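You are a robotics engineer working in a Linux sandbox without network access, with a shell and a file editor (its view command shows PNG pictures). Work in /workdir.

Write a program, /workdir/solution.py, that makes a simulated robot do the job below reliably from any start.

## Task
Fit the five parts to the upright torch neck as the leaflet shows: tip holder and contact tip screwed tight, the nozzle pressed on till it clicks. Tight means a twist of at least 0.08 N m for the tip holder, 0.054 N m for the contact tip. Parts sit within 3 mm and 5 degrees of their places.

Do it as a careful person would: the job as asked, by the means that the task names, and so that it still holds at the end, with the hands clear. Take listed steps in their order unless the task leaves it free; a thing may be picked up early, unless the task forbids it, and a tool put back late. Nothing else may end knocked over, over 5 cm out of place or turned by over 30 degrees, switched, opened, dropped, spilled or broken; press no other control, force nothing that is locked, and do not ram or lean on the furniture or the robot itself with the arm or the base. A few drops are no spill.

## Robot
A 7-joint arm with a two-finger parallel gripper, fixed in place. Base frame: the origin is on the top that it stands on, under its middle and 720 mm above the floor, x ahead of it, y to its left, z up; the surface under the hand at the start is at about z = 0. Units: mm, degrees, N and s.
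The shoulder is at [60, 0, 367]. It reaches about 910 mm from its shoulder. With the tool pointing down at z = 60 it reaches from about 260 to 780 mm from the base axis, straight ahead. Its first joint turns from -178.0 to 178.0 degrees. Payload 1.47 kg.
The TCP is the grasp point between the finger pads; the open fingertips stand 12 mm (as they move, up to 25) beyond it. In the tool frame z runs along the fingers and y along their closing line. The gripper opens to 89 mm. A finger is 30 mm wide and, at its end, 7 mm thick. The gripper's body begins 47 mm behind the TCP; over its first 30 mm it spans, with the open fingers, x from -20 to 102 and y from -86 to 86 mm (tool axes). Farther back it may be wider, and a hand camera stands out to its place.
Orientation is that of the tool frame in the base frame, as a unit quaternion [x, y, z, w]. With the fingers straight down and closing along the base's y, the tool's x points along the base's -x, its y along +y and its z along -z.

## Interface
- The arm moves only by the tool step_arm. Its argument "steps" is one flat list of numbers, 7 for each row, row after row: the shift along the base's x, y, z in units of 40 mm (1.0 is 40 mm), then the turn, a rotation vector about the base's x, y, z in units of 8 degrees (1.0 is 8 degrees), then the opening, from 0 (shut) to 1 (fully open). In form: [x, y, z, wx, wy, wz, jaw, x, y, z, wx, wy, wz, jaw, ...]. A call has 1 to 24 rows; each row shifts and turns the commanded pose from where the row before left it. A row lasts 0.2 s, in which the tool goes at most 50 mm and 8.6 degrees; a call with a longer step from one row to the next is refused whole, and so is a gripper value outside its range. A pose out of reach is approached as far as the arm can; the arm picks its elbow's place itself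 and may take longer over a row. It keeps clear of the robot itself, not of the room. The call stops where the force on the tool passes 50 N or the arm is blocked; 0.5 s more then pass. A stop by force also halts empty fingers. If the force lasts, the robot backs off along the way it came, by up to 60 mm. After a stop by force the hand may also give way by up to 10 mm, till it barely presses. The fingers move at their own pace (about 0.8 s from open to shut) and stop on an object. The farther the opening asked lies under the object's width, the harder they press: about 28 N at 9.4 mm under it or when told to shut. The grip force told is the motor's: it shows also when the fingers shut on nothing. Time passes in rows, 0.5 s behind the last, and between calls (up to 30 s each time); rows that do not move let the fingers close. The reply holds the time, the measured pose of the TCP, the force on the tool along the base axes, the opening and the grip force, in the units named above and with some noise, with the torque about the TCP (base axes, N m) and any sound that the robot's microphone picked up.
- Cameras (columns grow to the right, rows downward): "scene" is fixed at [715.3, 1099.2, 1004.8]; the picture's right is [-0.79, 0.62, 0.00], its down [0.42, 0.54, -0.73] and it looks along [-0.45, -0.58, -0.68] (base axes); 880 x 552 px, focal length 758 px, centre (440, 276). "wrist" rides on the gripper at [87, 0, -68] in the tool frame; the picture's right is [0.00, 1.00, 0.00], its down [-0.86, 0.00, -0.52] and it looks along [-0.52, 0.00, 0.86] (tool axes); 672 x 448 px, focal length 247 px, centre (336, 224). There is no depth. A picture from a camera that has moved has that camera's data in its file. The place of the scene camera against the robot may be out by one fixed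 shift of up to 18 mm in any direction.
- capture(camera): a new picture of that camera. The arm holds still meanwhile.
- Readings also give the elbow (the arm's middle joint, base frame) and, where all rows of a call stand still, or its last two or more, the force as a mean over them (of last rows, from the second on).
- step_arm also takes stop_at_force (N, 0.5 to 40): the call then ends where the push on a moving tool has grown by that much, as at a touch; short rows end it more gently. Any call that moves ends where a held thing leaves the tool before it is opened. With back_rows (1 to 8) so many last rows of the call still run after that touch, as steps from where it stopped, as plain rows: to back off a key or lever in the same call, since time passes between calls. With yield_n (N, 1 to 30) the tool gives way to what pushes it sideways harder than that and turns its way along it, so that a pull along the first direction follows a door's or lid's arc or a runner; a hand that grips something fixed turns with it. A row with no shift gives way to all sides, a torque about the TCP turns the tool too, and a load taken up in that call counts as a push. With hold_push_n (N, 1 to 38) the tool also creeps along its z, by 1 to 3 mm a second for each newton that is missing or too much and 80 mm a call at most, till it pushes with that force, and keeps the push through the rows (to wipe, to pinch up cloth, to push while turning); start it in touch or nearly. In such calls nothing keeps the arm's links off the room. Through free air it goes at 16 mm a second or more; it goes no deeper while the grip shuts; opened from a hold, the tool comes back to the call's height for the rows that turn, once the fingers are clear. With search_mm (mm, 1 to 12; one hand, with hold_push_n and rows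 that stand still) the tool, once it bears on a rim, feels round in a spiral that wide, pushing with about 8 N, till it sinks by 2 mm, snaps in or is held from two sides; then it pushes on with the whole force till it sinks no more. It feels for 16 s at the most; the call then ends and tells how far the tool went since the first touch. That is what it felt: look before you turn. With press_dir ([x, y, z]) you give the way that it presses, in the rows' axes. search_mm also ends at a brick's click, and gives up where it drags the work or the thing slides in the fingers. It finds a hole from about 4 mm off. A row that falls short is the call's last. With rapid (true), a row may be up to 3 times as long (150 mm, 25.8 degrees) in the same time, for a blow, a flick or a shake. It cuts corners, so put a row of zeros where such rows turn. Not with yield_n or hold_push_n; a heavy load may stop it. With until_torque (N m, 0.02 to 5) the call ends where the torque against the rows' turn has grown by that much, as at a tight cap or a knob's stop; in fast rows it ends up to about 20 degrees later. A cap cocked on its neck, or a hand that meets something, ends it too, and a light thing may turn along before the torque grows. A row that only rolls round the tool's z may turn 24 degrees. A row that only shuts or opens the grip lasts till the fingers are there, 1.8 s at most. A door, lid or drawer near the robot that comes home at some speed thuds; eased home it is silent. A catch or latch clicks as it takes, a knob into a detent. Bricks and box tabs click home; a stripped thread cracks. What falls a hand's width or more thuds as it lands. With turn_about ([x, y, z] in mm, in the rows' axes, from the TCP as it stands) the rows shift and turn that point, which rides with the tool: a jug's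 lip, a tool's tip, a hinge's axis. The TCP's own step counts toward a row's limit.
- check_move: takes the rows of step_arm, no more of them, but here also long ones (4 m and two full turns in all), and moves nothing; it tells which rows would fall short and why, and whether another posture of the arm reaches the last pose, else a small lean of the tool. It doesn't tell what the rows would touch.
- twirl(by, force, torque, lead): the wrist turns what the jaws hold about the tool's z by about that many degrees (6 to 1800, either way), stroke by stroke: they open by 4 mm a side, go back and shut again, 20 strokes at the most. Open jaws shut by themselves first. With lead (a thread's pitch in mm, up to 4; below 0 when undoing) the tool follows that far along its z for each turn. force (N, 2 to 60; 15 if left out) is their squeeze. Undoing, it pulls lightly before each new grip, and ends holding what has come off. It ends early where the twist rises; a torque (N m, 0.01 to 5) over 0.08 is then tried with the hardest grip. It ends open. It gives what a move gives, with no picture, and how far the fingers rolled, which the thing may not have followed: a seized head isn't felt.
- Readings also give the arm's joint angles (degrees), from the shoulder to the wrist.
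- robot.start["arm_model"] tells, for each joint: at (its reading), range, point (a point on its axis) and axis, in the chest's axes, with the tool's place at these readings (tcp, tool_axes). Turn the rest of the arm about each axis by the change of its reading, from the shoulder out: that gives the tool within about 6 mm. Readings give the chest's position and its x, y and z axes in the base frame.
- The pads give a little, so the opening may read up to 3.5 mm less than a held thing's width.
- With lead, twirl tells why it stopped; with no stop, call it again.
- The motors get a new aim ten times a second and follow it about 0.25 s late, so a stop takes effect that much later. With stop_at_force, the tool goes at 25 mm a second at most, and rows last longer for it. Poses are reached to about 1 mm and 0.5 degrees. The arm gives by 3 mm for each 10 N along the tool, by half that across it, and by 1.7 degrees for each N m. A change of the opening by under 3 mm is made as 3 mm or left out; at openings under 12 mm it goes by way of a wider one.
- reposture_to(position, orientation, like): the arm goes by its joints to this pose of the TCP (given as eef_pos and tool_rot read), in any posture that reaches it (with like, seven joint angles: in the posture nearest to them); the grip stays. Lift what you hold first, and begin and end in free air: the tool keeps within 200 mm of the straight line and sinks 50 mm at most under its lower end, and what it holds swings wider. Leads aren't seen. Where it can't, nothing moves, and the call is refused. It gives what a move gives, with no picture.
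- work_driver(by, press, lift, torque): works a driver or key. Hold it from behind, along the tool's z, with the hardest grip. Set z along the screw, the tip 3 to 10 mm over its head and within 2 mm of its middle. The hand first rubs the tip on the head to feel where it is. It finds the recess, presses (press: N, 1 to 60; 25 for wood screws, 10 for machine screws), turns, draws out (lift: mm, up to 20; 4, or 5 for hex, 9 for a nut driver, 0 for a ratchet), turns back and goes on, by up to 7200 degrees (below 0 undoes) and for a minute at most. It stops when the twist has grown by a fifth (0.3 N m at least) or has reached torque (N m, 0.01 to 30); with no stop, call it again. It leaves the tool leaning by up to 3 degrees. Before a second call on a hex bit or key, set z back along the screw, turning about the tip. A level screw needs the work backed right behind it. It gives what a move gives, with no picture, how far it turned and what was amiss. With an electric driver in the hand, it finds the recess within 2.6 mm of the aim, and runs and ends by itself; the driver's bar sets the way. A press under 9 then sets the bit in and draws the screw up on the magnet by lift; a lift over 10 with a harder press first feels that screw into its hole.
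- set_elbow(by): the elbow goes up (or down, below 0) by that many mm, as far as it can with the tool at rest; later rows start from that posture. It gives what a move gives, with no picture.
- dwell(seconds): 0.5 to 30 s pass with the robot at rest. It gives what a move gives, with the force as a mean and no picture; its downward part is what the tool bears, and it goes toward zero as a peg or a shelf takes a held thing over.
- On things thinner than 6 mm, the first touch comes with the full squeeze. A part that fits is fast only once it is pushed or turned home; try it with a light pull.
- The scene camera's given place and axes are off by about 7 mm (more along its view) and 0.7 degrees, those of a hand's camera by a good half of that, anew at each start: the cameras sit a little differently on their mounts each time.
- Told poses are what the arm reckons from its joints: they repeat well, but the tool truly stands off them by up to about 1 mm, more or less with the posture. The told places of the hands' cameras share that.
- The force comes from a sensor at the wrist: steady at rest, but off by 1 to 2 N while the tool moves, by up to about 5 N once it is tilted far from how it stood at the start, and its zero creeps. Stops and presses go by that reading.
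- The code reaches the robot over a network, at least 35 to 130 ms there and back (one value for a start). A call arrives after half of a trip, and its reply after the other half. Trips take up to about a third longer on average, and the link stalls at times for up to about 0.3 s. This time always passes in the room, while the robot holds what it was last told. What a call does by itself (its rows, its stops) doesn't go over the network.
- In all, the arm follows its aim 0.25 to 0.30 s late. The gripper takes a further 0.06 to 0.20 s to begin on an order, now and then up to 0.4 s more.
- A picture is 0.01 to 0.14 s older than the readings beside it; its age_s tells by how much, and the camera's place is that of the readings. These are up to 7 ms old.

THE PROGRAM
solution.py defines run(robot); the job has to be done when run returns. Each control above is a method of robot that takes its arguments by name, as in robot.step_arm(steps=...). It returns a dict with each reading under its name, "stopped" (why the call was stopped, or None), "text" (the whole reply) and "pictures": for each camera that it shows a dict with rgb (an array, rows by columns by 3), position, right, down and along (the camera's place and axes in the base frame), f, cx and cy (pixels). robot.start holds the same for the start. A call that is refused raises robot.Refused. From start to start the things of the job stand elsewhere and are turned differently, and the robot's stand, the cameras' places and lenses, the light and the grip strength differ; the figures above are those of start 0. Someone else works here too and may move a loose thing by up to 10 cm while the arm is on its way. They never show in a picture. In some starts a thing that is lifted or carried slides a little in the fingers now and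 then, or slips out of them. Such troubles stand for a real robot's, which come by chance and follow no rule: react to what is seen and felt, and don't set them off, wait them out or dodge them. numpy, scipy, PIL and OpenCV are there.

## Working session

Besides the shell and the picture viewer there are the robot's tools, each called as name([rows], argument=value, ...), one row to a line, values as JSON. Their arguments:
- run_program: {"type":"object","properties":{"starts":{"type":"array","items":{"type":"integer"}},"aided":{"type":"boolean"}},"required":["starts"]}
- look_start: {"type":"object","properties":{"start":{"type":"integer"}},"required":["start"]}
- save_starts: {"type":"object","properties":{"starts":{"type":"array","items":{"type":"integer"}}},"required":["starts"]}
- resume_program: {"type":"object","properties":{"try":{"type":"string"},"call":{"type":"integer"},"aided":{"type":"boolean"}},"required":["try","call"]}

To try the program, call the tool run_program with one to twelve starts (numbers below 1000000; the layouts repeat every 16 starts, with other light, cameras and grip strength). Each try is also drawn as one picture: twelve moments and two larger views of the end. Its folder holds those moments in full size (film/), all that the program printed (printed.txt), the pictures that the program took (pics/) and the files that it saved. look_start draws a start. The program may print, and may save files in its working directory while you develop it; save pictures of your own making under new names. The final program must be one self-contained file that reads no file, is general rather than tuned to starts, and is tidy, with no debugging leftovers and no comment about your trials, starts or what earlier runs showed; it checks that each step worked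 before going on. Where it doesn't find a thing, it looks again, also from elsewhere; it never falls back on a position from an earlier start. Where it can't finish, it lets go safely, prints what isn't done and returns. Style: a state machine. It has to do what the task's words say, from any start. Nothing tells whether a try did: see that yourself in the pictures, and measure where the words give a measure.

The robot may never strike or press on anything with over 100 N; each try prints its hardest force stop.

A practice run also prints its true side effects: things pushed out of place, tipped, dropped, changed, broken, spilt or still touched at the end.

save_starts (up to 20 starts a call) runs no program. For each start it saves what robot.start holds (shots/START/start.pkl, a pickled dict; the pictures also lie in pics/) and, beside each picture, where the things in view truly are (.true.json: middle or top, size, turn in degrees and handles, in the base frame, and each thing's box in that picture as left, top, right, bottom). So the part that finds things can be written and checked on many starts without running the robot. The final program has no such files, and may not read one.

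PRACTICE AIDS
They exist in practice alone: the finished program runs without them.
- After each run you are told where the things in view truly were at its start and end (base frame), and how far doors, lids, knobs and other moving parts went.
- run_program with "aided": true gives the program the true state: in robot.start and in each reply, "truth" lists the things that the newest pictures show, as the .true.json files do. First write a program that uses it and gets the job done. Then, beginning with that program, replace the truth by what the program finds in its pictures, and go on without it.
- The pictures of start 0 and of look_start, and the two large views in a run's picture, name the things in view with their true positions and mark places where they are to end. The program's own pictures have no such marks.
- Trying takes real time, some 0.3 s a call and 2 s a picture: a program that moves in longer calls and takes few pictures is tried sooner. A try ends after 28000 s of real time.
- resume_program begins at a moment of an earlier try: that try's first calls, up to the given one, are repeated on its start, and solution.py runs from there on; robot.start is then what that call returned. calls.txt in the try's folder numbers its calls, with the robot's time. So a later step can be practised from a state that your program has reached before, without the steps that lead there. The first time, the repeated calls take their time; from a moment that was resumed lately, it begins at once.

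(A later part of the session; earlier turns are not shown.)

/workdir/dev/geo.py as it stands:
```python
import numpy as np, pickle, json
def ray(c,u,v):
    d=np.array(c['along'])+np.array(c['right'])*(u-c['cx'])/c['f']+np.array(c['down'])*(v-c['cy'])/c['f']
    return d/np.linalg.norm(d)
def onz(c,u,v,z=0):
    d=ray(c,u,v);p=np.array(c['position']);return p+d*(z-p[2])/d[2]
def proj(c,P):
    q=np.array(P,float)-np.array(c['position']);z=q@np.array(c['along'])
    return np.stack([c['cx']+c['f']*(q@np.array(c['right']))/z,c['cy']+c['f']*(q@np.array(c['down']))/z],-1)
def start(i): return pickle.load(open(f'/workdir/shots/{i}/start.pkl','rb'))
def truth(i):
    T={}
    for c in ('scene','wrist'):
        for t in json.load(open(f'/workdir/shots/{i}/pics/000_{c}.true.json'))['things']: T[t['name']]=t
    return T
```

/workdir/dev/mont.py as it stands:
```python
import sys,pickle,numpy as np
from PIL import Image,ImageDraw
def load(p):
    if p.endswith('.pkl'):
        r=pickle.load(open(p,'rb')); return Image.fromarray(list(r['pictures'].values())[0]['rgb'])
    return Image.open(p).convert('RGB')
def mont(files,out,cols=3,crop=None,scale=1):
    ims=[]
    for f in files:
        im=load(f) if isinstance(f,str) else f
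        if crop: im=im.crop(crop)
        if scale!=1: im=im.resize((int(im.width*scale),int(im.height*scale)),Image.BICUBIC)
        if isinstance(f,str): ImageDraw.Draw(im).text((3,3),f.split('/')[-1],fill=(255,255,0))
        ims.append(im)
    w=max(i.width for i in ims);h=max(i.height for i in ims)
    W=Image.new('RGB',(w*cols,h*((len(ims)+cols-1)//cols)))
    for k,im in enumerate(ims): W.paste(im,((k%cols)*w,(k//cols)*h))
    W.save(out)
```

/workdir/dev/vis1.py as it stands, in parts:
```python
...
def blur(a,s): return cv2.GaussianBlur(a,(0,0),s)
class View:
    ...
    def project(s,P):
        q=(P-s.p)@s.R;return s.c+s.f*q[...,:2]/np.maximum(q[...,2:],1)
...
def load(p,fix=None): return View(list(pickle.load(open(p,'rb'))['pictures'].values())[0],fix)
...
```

View /workdir/runs/009_start0/film.png

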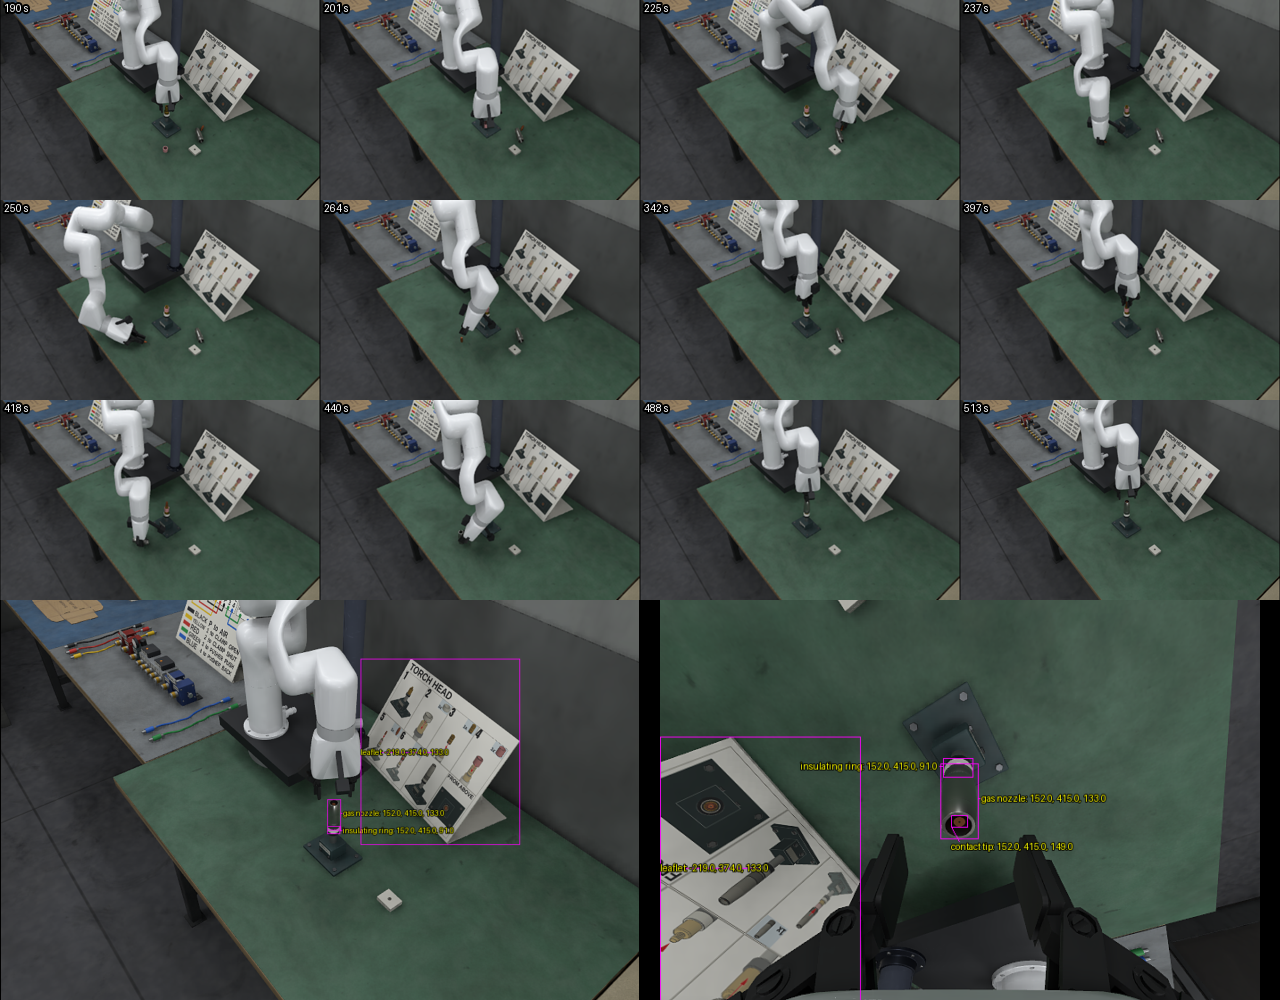

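```bash
cd /workdir; cat > dev/u3.py <<'E'
import sys,glob;sys.path.insert(0,'dev')
from vis1 import *
from mont import mont,Image
fix=np.array([-1.9,-1.3,-0.75,0.02,0.46,-0.42])
ims=[]
def crop(f,P,h=40):
    v=load(f,fix);c=v.project(np.array(P,float))
    im=cv2.resize(cv2.getRectSubPix(v.rgb,(2*h,2*h),(c[0],c[1])),(400,400),interpolation=cv2.INTER_CUBIC)
    ims.append(Image.fromarray((255*(im.clip(0,255)/255)**.7).astype(np.uint8)))
crop('runs/005_start0/hold1.pkl',[49,442,8]);crop('runs/004_start0/holder.pkl',[49,442,8])
crop('runs/006_start0/06_hold.pkl',[49,442,8]);crop('runs/006_start0/07_hold.pkl',[277,398,8]);crop('runs/006_start0/08_hold.pkl',[277,398,8])
crop('runs/006_start0/13_released.pkl',[280,400,14]);crop('runs/006_start0/14_hold.pkl',[280,400,14]);crop('runs/006_start0/20_done.pkl',[152,416,125],60)
crop('runs/008_start0/06_tip.pkl',[25,533,6]);crop('runs/008_start0/07_tip.pkl',[295,427,6]);crop('runs/008_start0/12_tip.pkl',[300,421,16]);crop('runs/008_start0/24_noz.pkl',[300,421,36],70)
crop('runs/008_start0/18_noz.pkl',[72,557,14],80);crop('runs/008_start0/19_noz.pkl',[305,420,14],80);crop('runs/008_start0/01_diff.pkl',[245,525,10])
mont(ims,'pics/a.png',5)
E
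python dev/u3.py
```

```text
(no output)
```

View /workdir/pics/a.png

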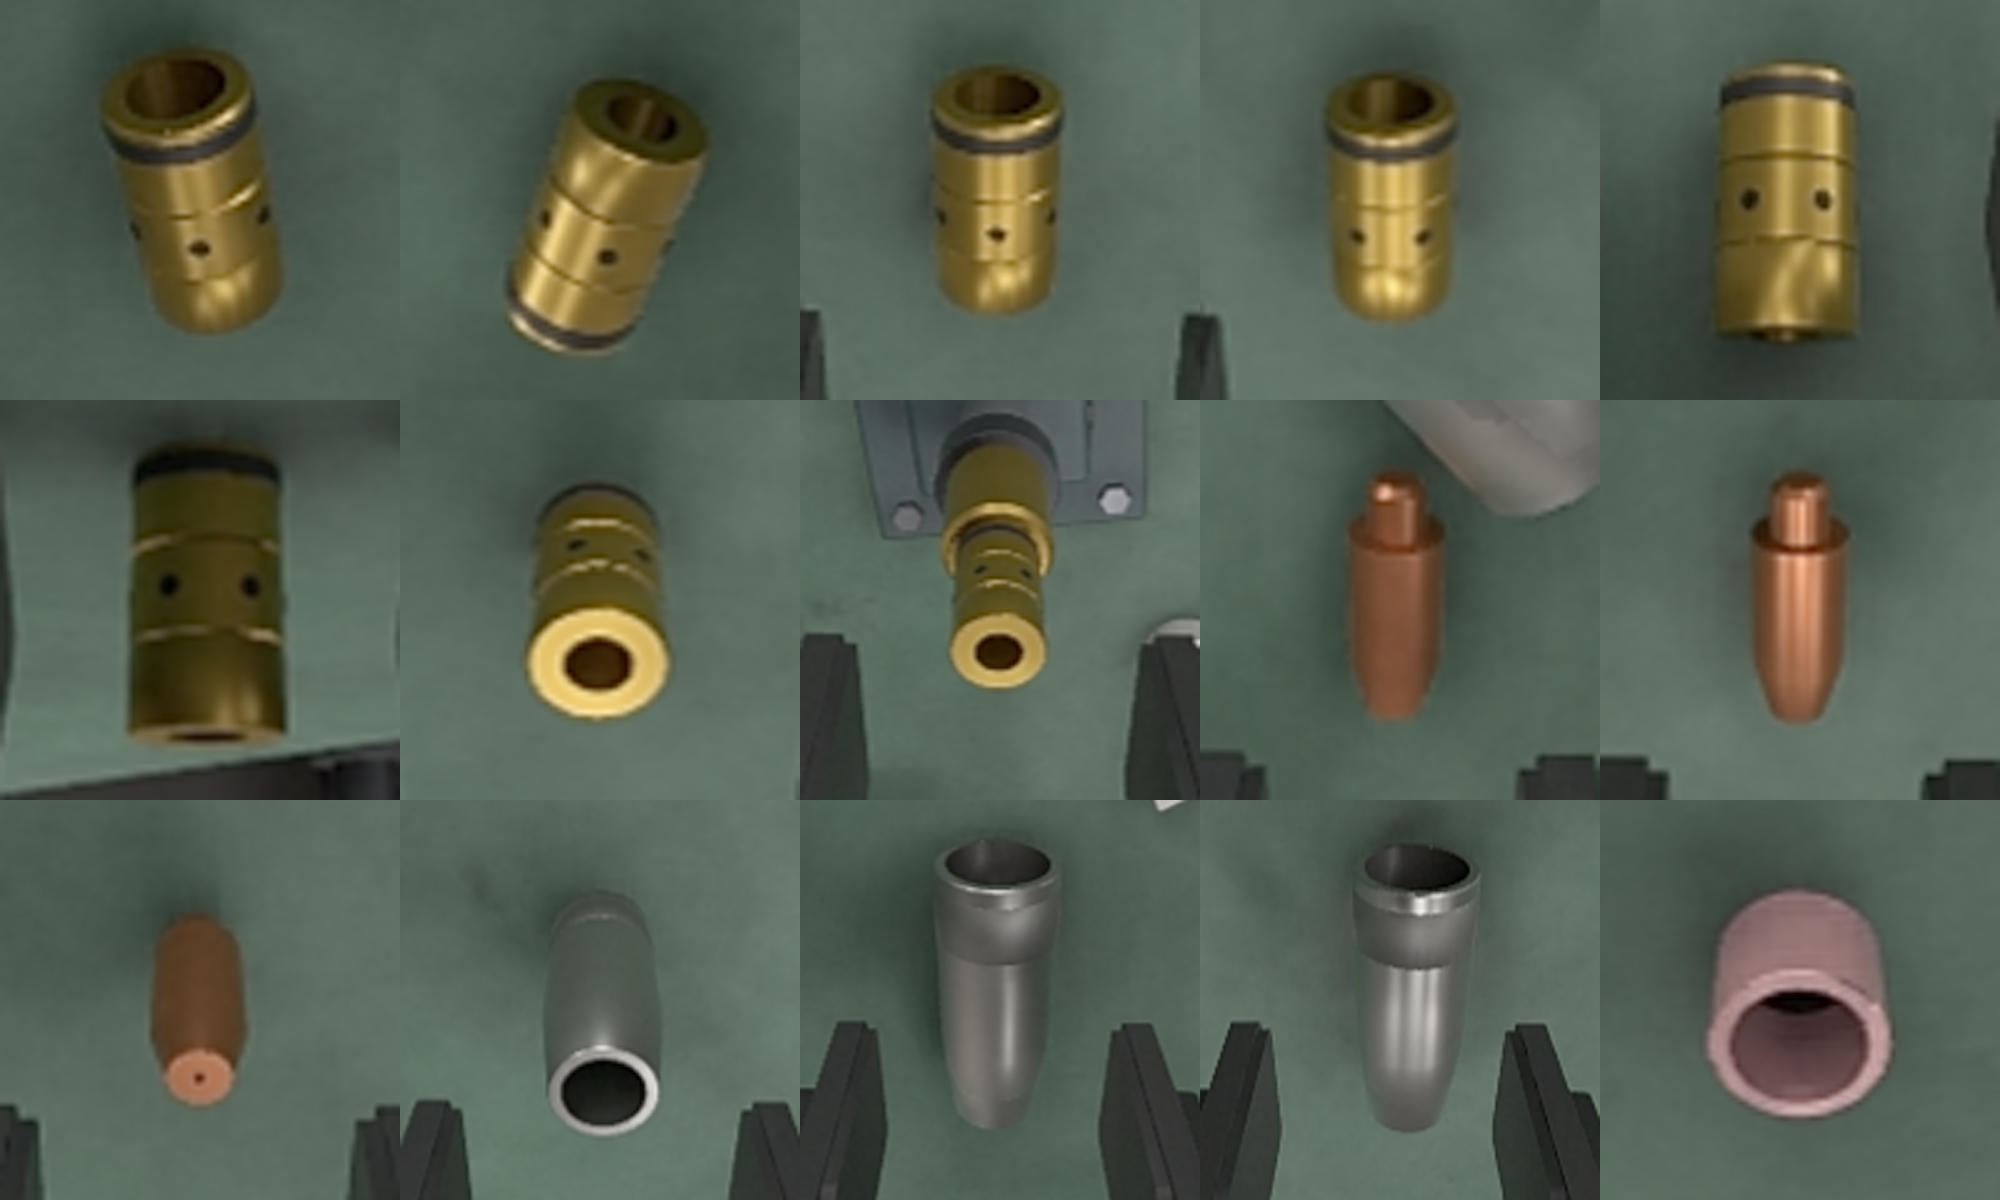

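```bash
cd /workdir; cat > dev/u4.py <<'E'
import sys,glob,itertools;sys.path.insert(0,'dev')
from vis1 import *
from mont import mont,Image
fix=np.array([-1.9,-1.3,-0.75,0.02,0.46,-0.42])
def boxes(w):
    h=w/2;t=-29.9+np.sqrt(55**2-(h-9)**2)
    F=[(-15,15,h,h+7.5,t-20,t),(-15,15,h,h+13,t-38,t-20),(-17,17,h+1,h+27,t-52,t-38),(-17,17,min(h+5,10),h+40,-90,t-52)]
    return F+[(a,b,-d,-c,e,f) for a,b,c,d,e,f in F]
BODY=[(-22,22,-55,55,-90,-60),(-38,38,-55,55,-150,-77),(55,102,-25,25,-95,-47)]
def draw(f,sc,shift=0,body=False,crop=None):
    r=pickle.load(open(f,'rb'));v=load(f,None if body else fix);s=r['state'];R=Rot.from_quat(s['tool_rot']).as_matrix();p=np.array(s['eef_pos'])+shift
    im=cv2.resize((255*(v.rgb/255)**.55).astype(np.uint8),None,fx=sc,fy=sc,interpolation=cv2.INTER_CUBIC)
    for b in boxes(s['grip_width'])+(BODY if body else []):
        P=np.array(list(itertools.product(b[:2],b[2:4],b[4:])))@R.T+p
        uv=(v.project(P)+.5)*sc
        cv2.polylines(im,[cv2.convexHull(uv.astype(np.int32))],True,(255,255,0),1)
    if crop:
        c=((v.project(p-R[:,2]*110))*sc).astype(int);im=im[max(0,c[1]-crop):c[1]+crop,c[0]-crop:c[0]+crop]
    return Image.fromarray(im)
O=np.array([0,1.35,0])
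ims=[draw(f'runs/004_start0/jaw{k}.pkl',1,O) for k in (8,28,60)]+[draw('runs/005_start0/cal260_45.pkl',1,O)]
for f in ['runs/007_start0/stip.pkl']+[f'runs/005_start0/s{k}.pkl' for k in (1,2,3,4)]: ims.append(draw(f,2.5,np.array([5,-12,0]),True,280))
mont(ims,'pics/a.png',3)
E
python dev/u4.py
```

```text
(no output)
```

View /workdir/pics/a.png

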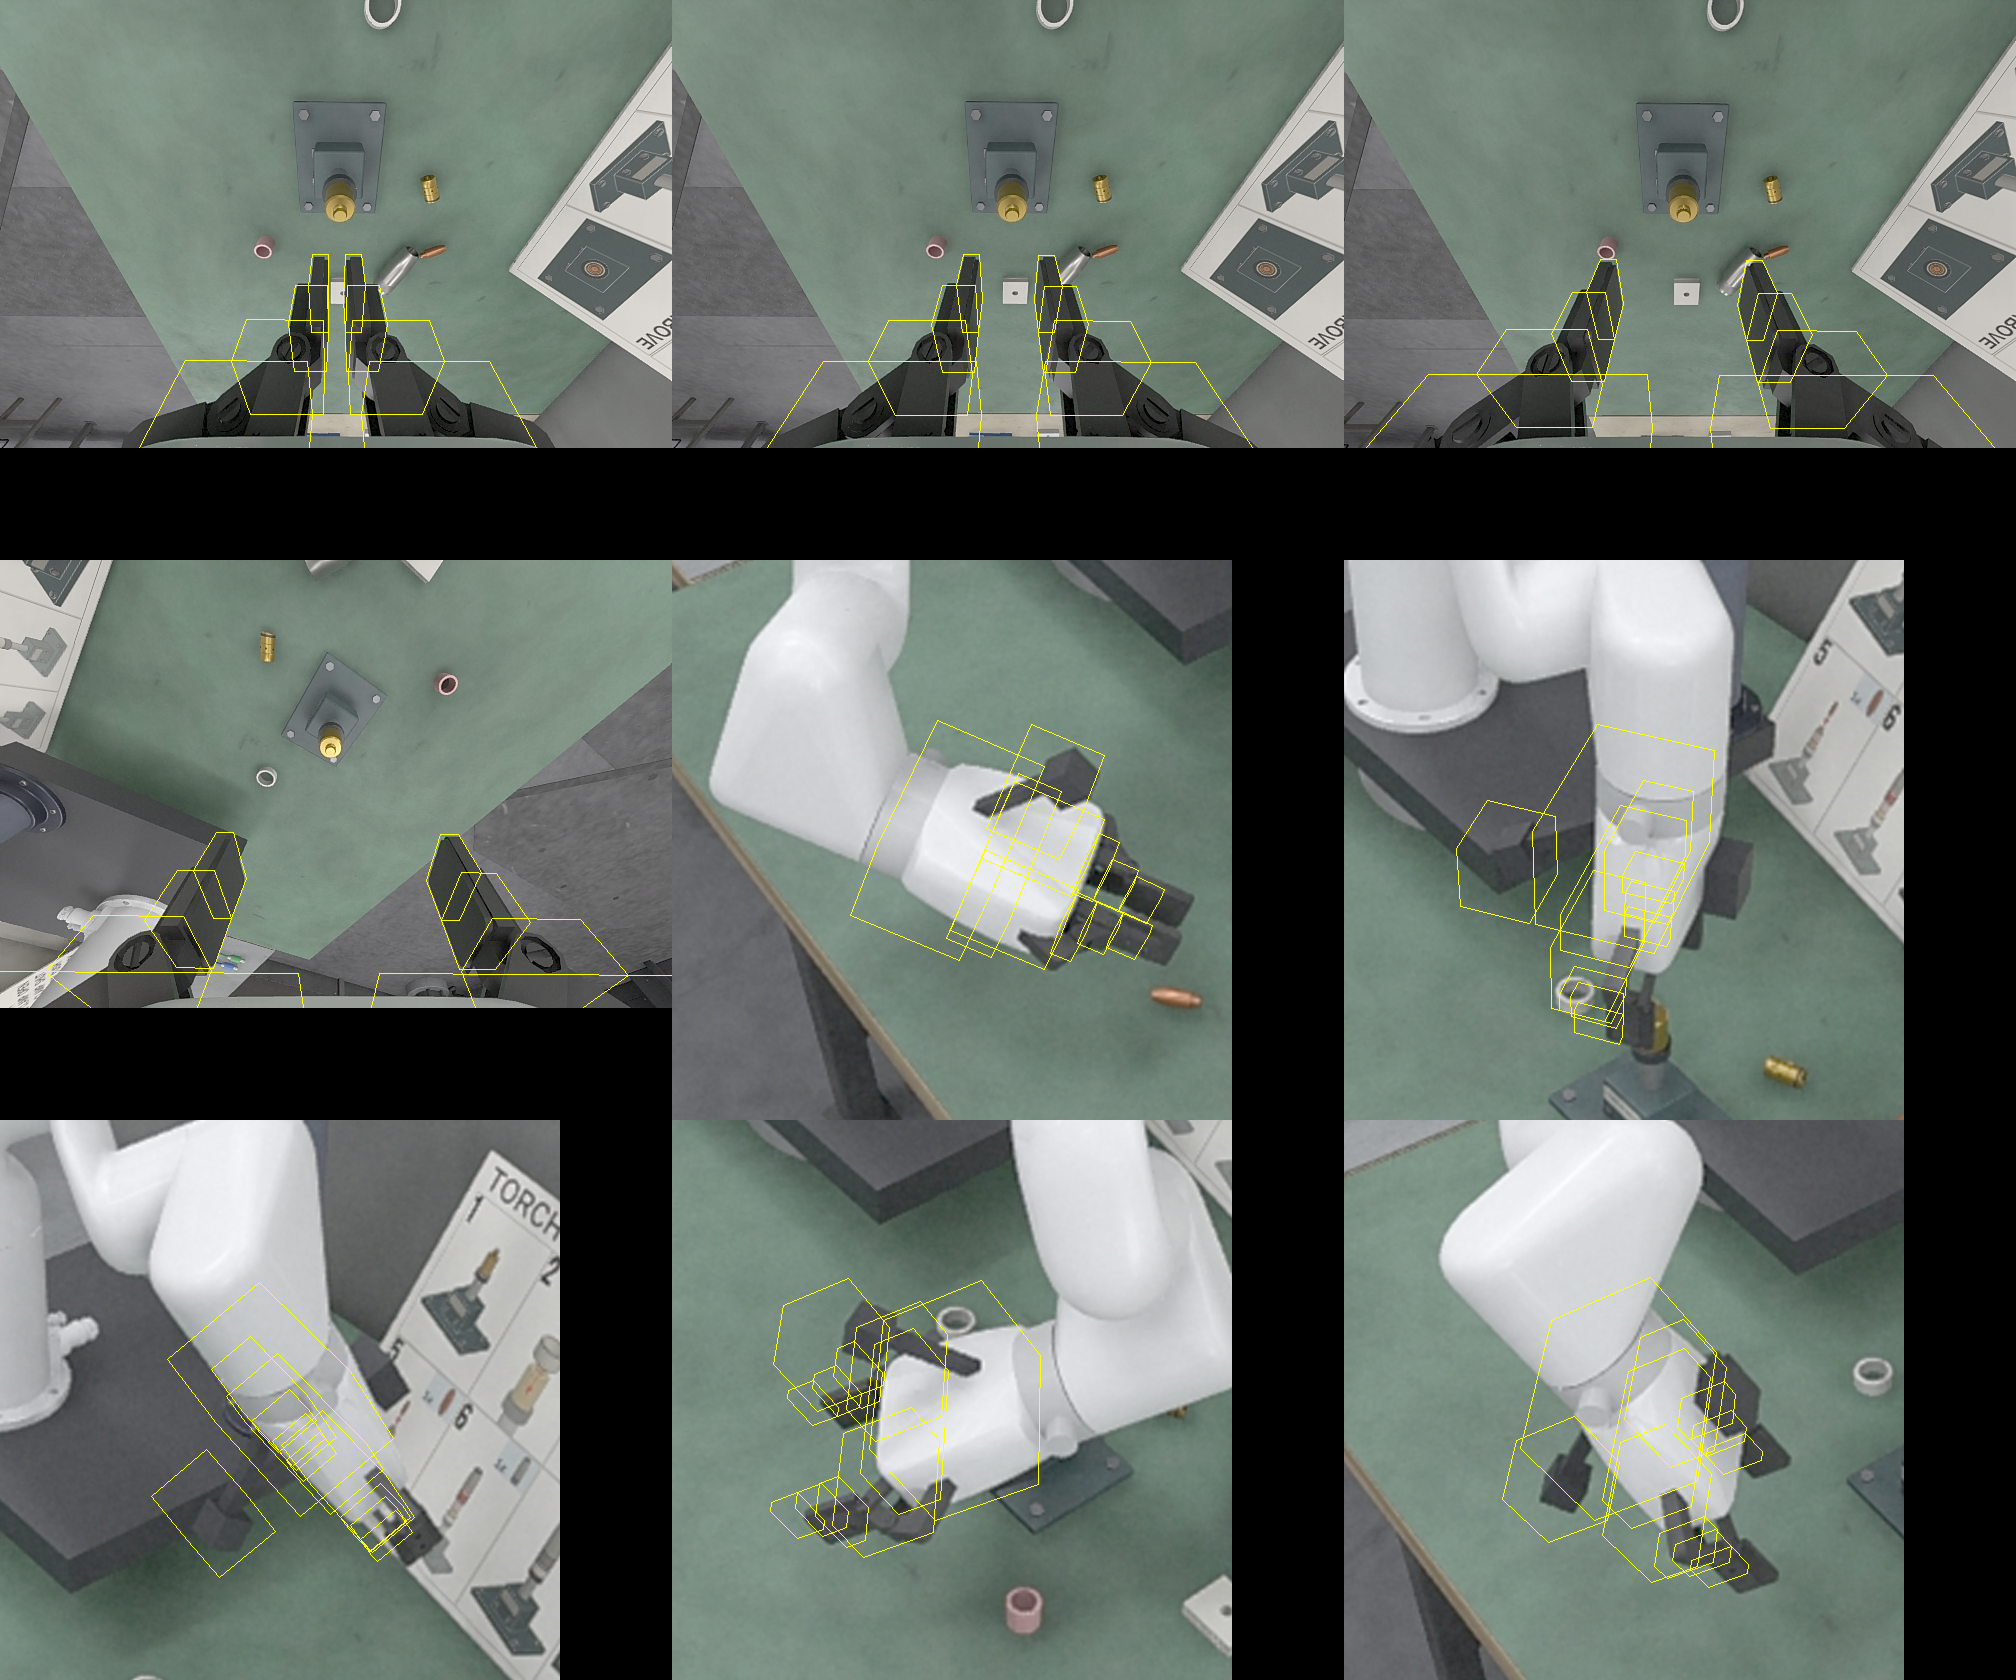

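```bash
cd /workdir; cat > dev/u5.py <<'E'
import sys,glob,itertools;sys.path.insert(0,'dev')
from vis1 import *
from geo import *
from mont import mont,Image
for i in range(16):
    s=start(i);o=[]
    for c in ('scene','wrist'):
        rgb=s['pictures'][c]['rgb'].astype(np.float32);L=np.log(blur(rgb,.7)+4);a=L[...,0]-L[...,1];b=L[...,2]-L[...,1]
        g=(a<-.17)&(b<-.08)&(rgb[...,1]>40);ma,mb=np.median(a[g]),np.median(b[g])
        o+=[g.mean(),ma,mb,1.48*np.median(abs(a[g]-ma))*10,1.48*np.median(abs(b[g]-mb))*10,np.median(rgb[...,1][g])]
    print(i,np.array(o))
fix=np.array([-1.9,-1.3,-0.75,0.02,0.46,-0.42])
ims=[]
for f,P,h in (('runs/008_start0/24_noz.pkl',[300,421,36],70),('runs/008_start0/18_noz.pkl',[72,557,14],80),('runs/008_start0/23_released.pkl',[300,421,36],120),('runs/008_start0/25_over.pkl',[152,416,210],150),('runs/005_start0/cal260_135.pkl',[72,557,14],60)):
    v=load(f,fix);c=v.project(np.array(P,float))
    for im in (v.rgb*1.5,v.a*700+50,v.b*700+100):
        im=cv2.resize(cv2.getRectSubPix(im,(2*h,2*h),(c[0],c[1])),(330,330),interpolation=cv2.INTER_CUBIC).clip(0,255).astype(np.uint8)
        if im.ndim==2: im=cv2.applyColorMap(im,cv2.COLORMAP_TURBO)[...,::-1]
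        ims.append(Image.fromarray(np.ascontiguousarray(im)))
mont(ims,'pics/a.png',6)
E
python dev/u5.py
```

```text
0 [ 0.33 -0.29 -0.17  0.24  0.16 82.    0.43 -0.24 -0.17  0.15  0.09 89.  ]
1 [ 0.45 -0.23 -0.23  0.26  0.15 84.    0.39 -0.21 -0.22  0.22  0.16 82.  ]
2 [ 0.31 -0.26 -0.2   0.23  0.16 99.    0.29 -0.24 -0.2   0.19  0.13 83.  ]
3 [ 0.35 -0.23 -0.23  0.22  0.17 70.    0.47 -0.23 -0.19  0.25  0.16 83.  ]
4 [ 0.3  -0.26 -0.2   0.19  0.16 83.    0.45 -0.22 -0.2   0.23  0.12 83.  ]
5 [ 0.4  -0.26 -0.21  0.23  0.16 80.    0.36 -0.23 -0.2   0.21  0.15 87.  ]
6 [ 0.49 -0.24 -0.19  0.22  0.15 87.    0.4  -0.26 -0.17  0.19  0.12 87.  ]
7 [ 0.35 -0.28 -0.2   0.22  0.16 88.    0.47 -0.24 -0.17  0.14  0.1  91.  ]
8 [ 0.36 -0.28 -0.2   0.31  0.25 78.    0.37 -0.24 -0.18  0.18  0.11 82.  ]
9 [ 0.29 -0.23 -0.2   0.19  0.13 86.    0.36 -0.23 -0.18  0.18  0.15 86.  ]
10 [ 0.24 -0.25 -0.2   0.23  0.16 81.    0.34 -0.23 -0.21  0.28  0.18 80.  ]
11 [ 0.31 -0.24 -0.22  0.2   0.14 80.    0.27 -0.25 -0.16  0.2   0.13 84.  ]
12 [ 0.43 -0.26 -0.17  0.19  0.13 84.    0.42 -0.21 -0.21  0.22  0.16 76.  ]
13 [ 0.38 -0.27 -0.21  0.21  0.13 78.    0.47 -0.25 -0.2   0.2   0.13 83.  ]
14 [ 0.31 -0.23 -0.21  0.24  0.21 82.    0.44 -0.26 -0.19  0.19  0.13 82.  ]
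15 [ 0.34 -0.25 -0.2   0.24  0.2  80.    0.35 -0.2  -0.22  0.21  0.13 84.  ]
```

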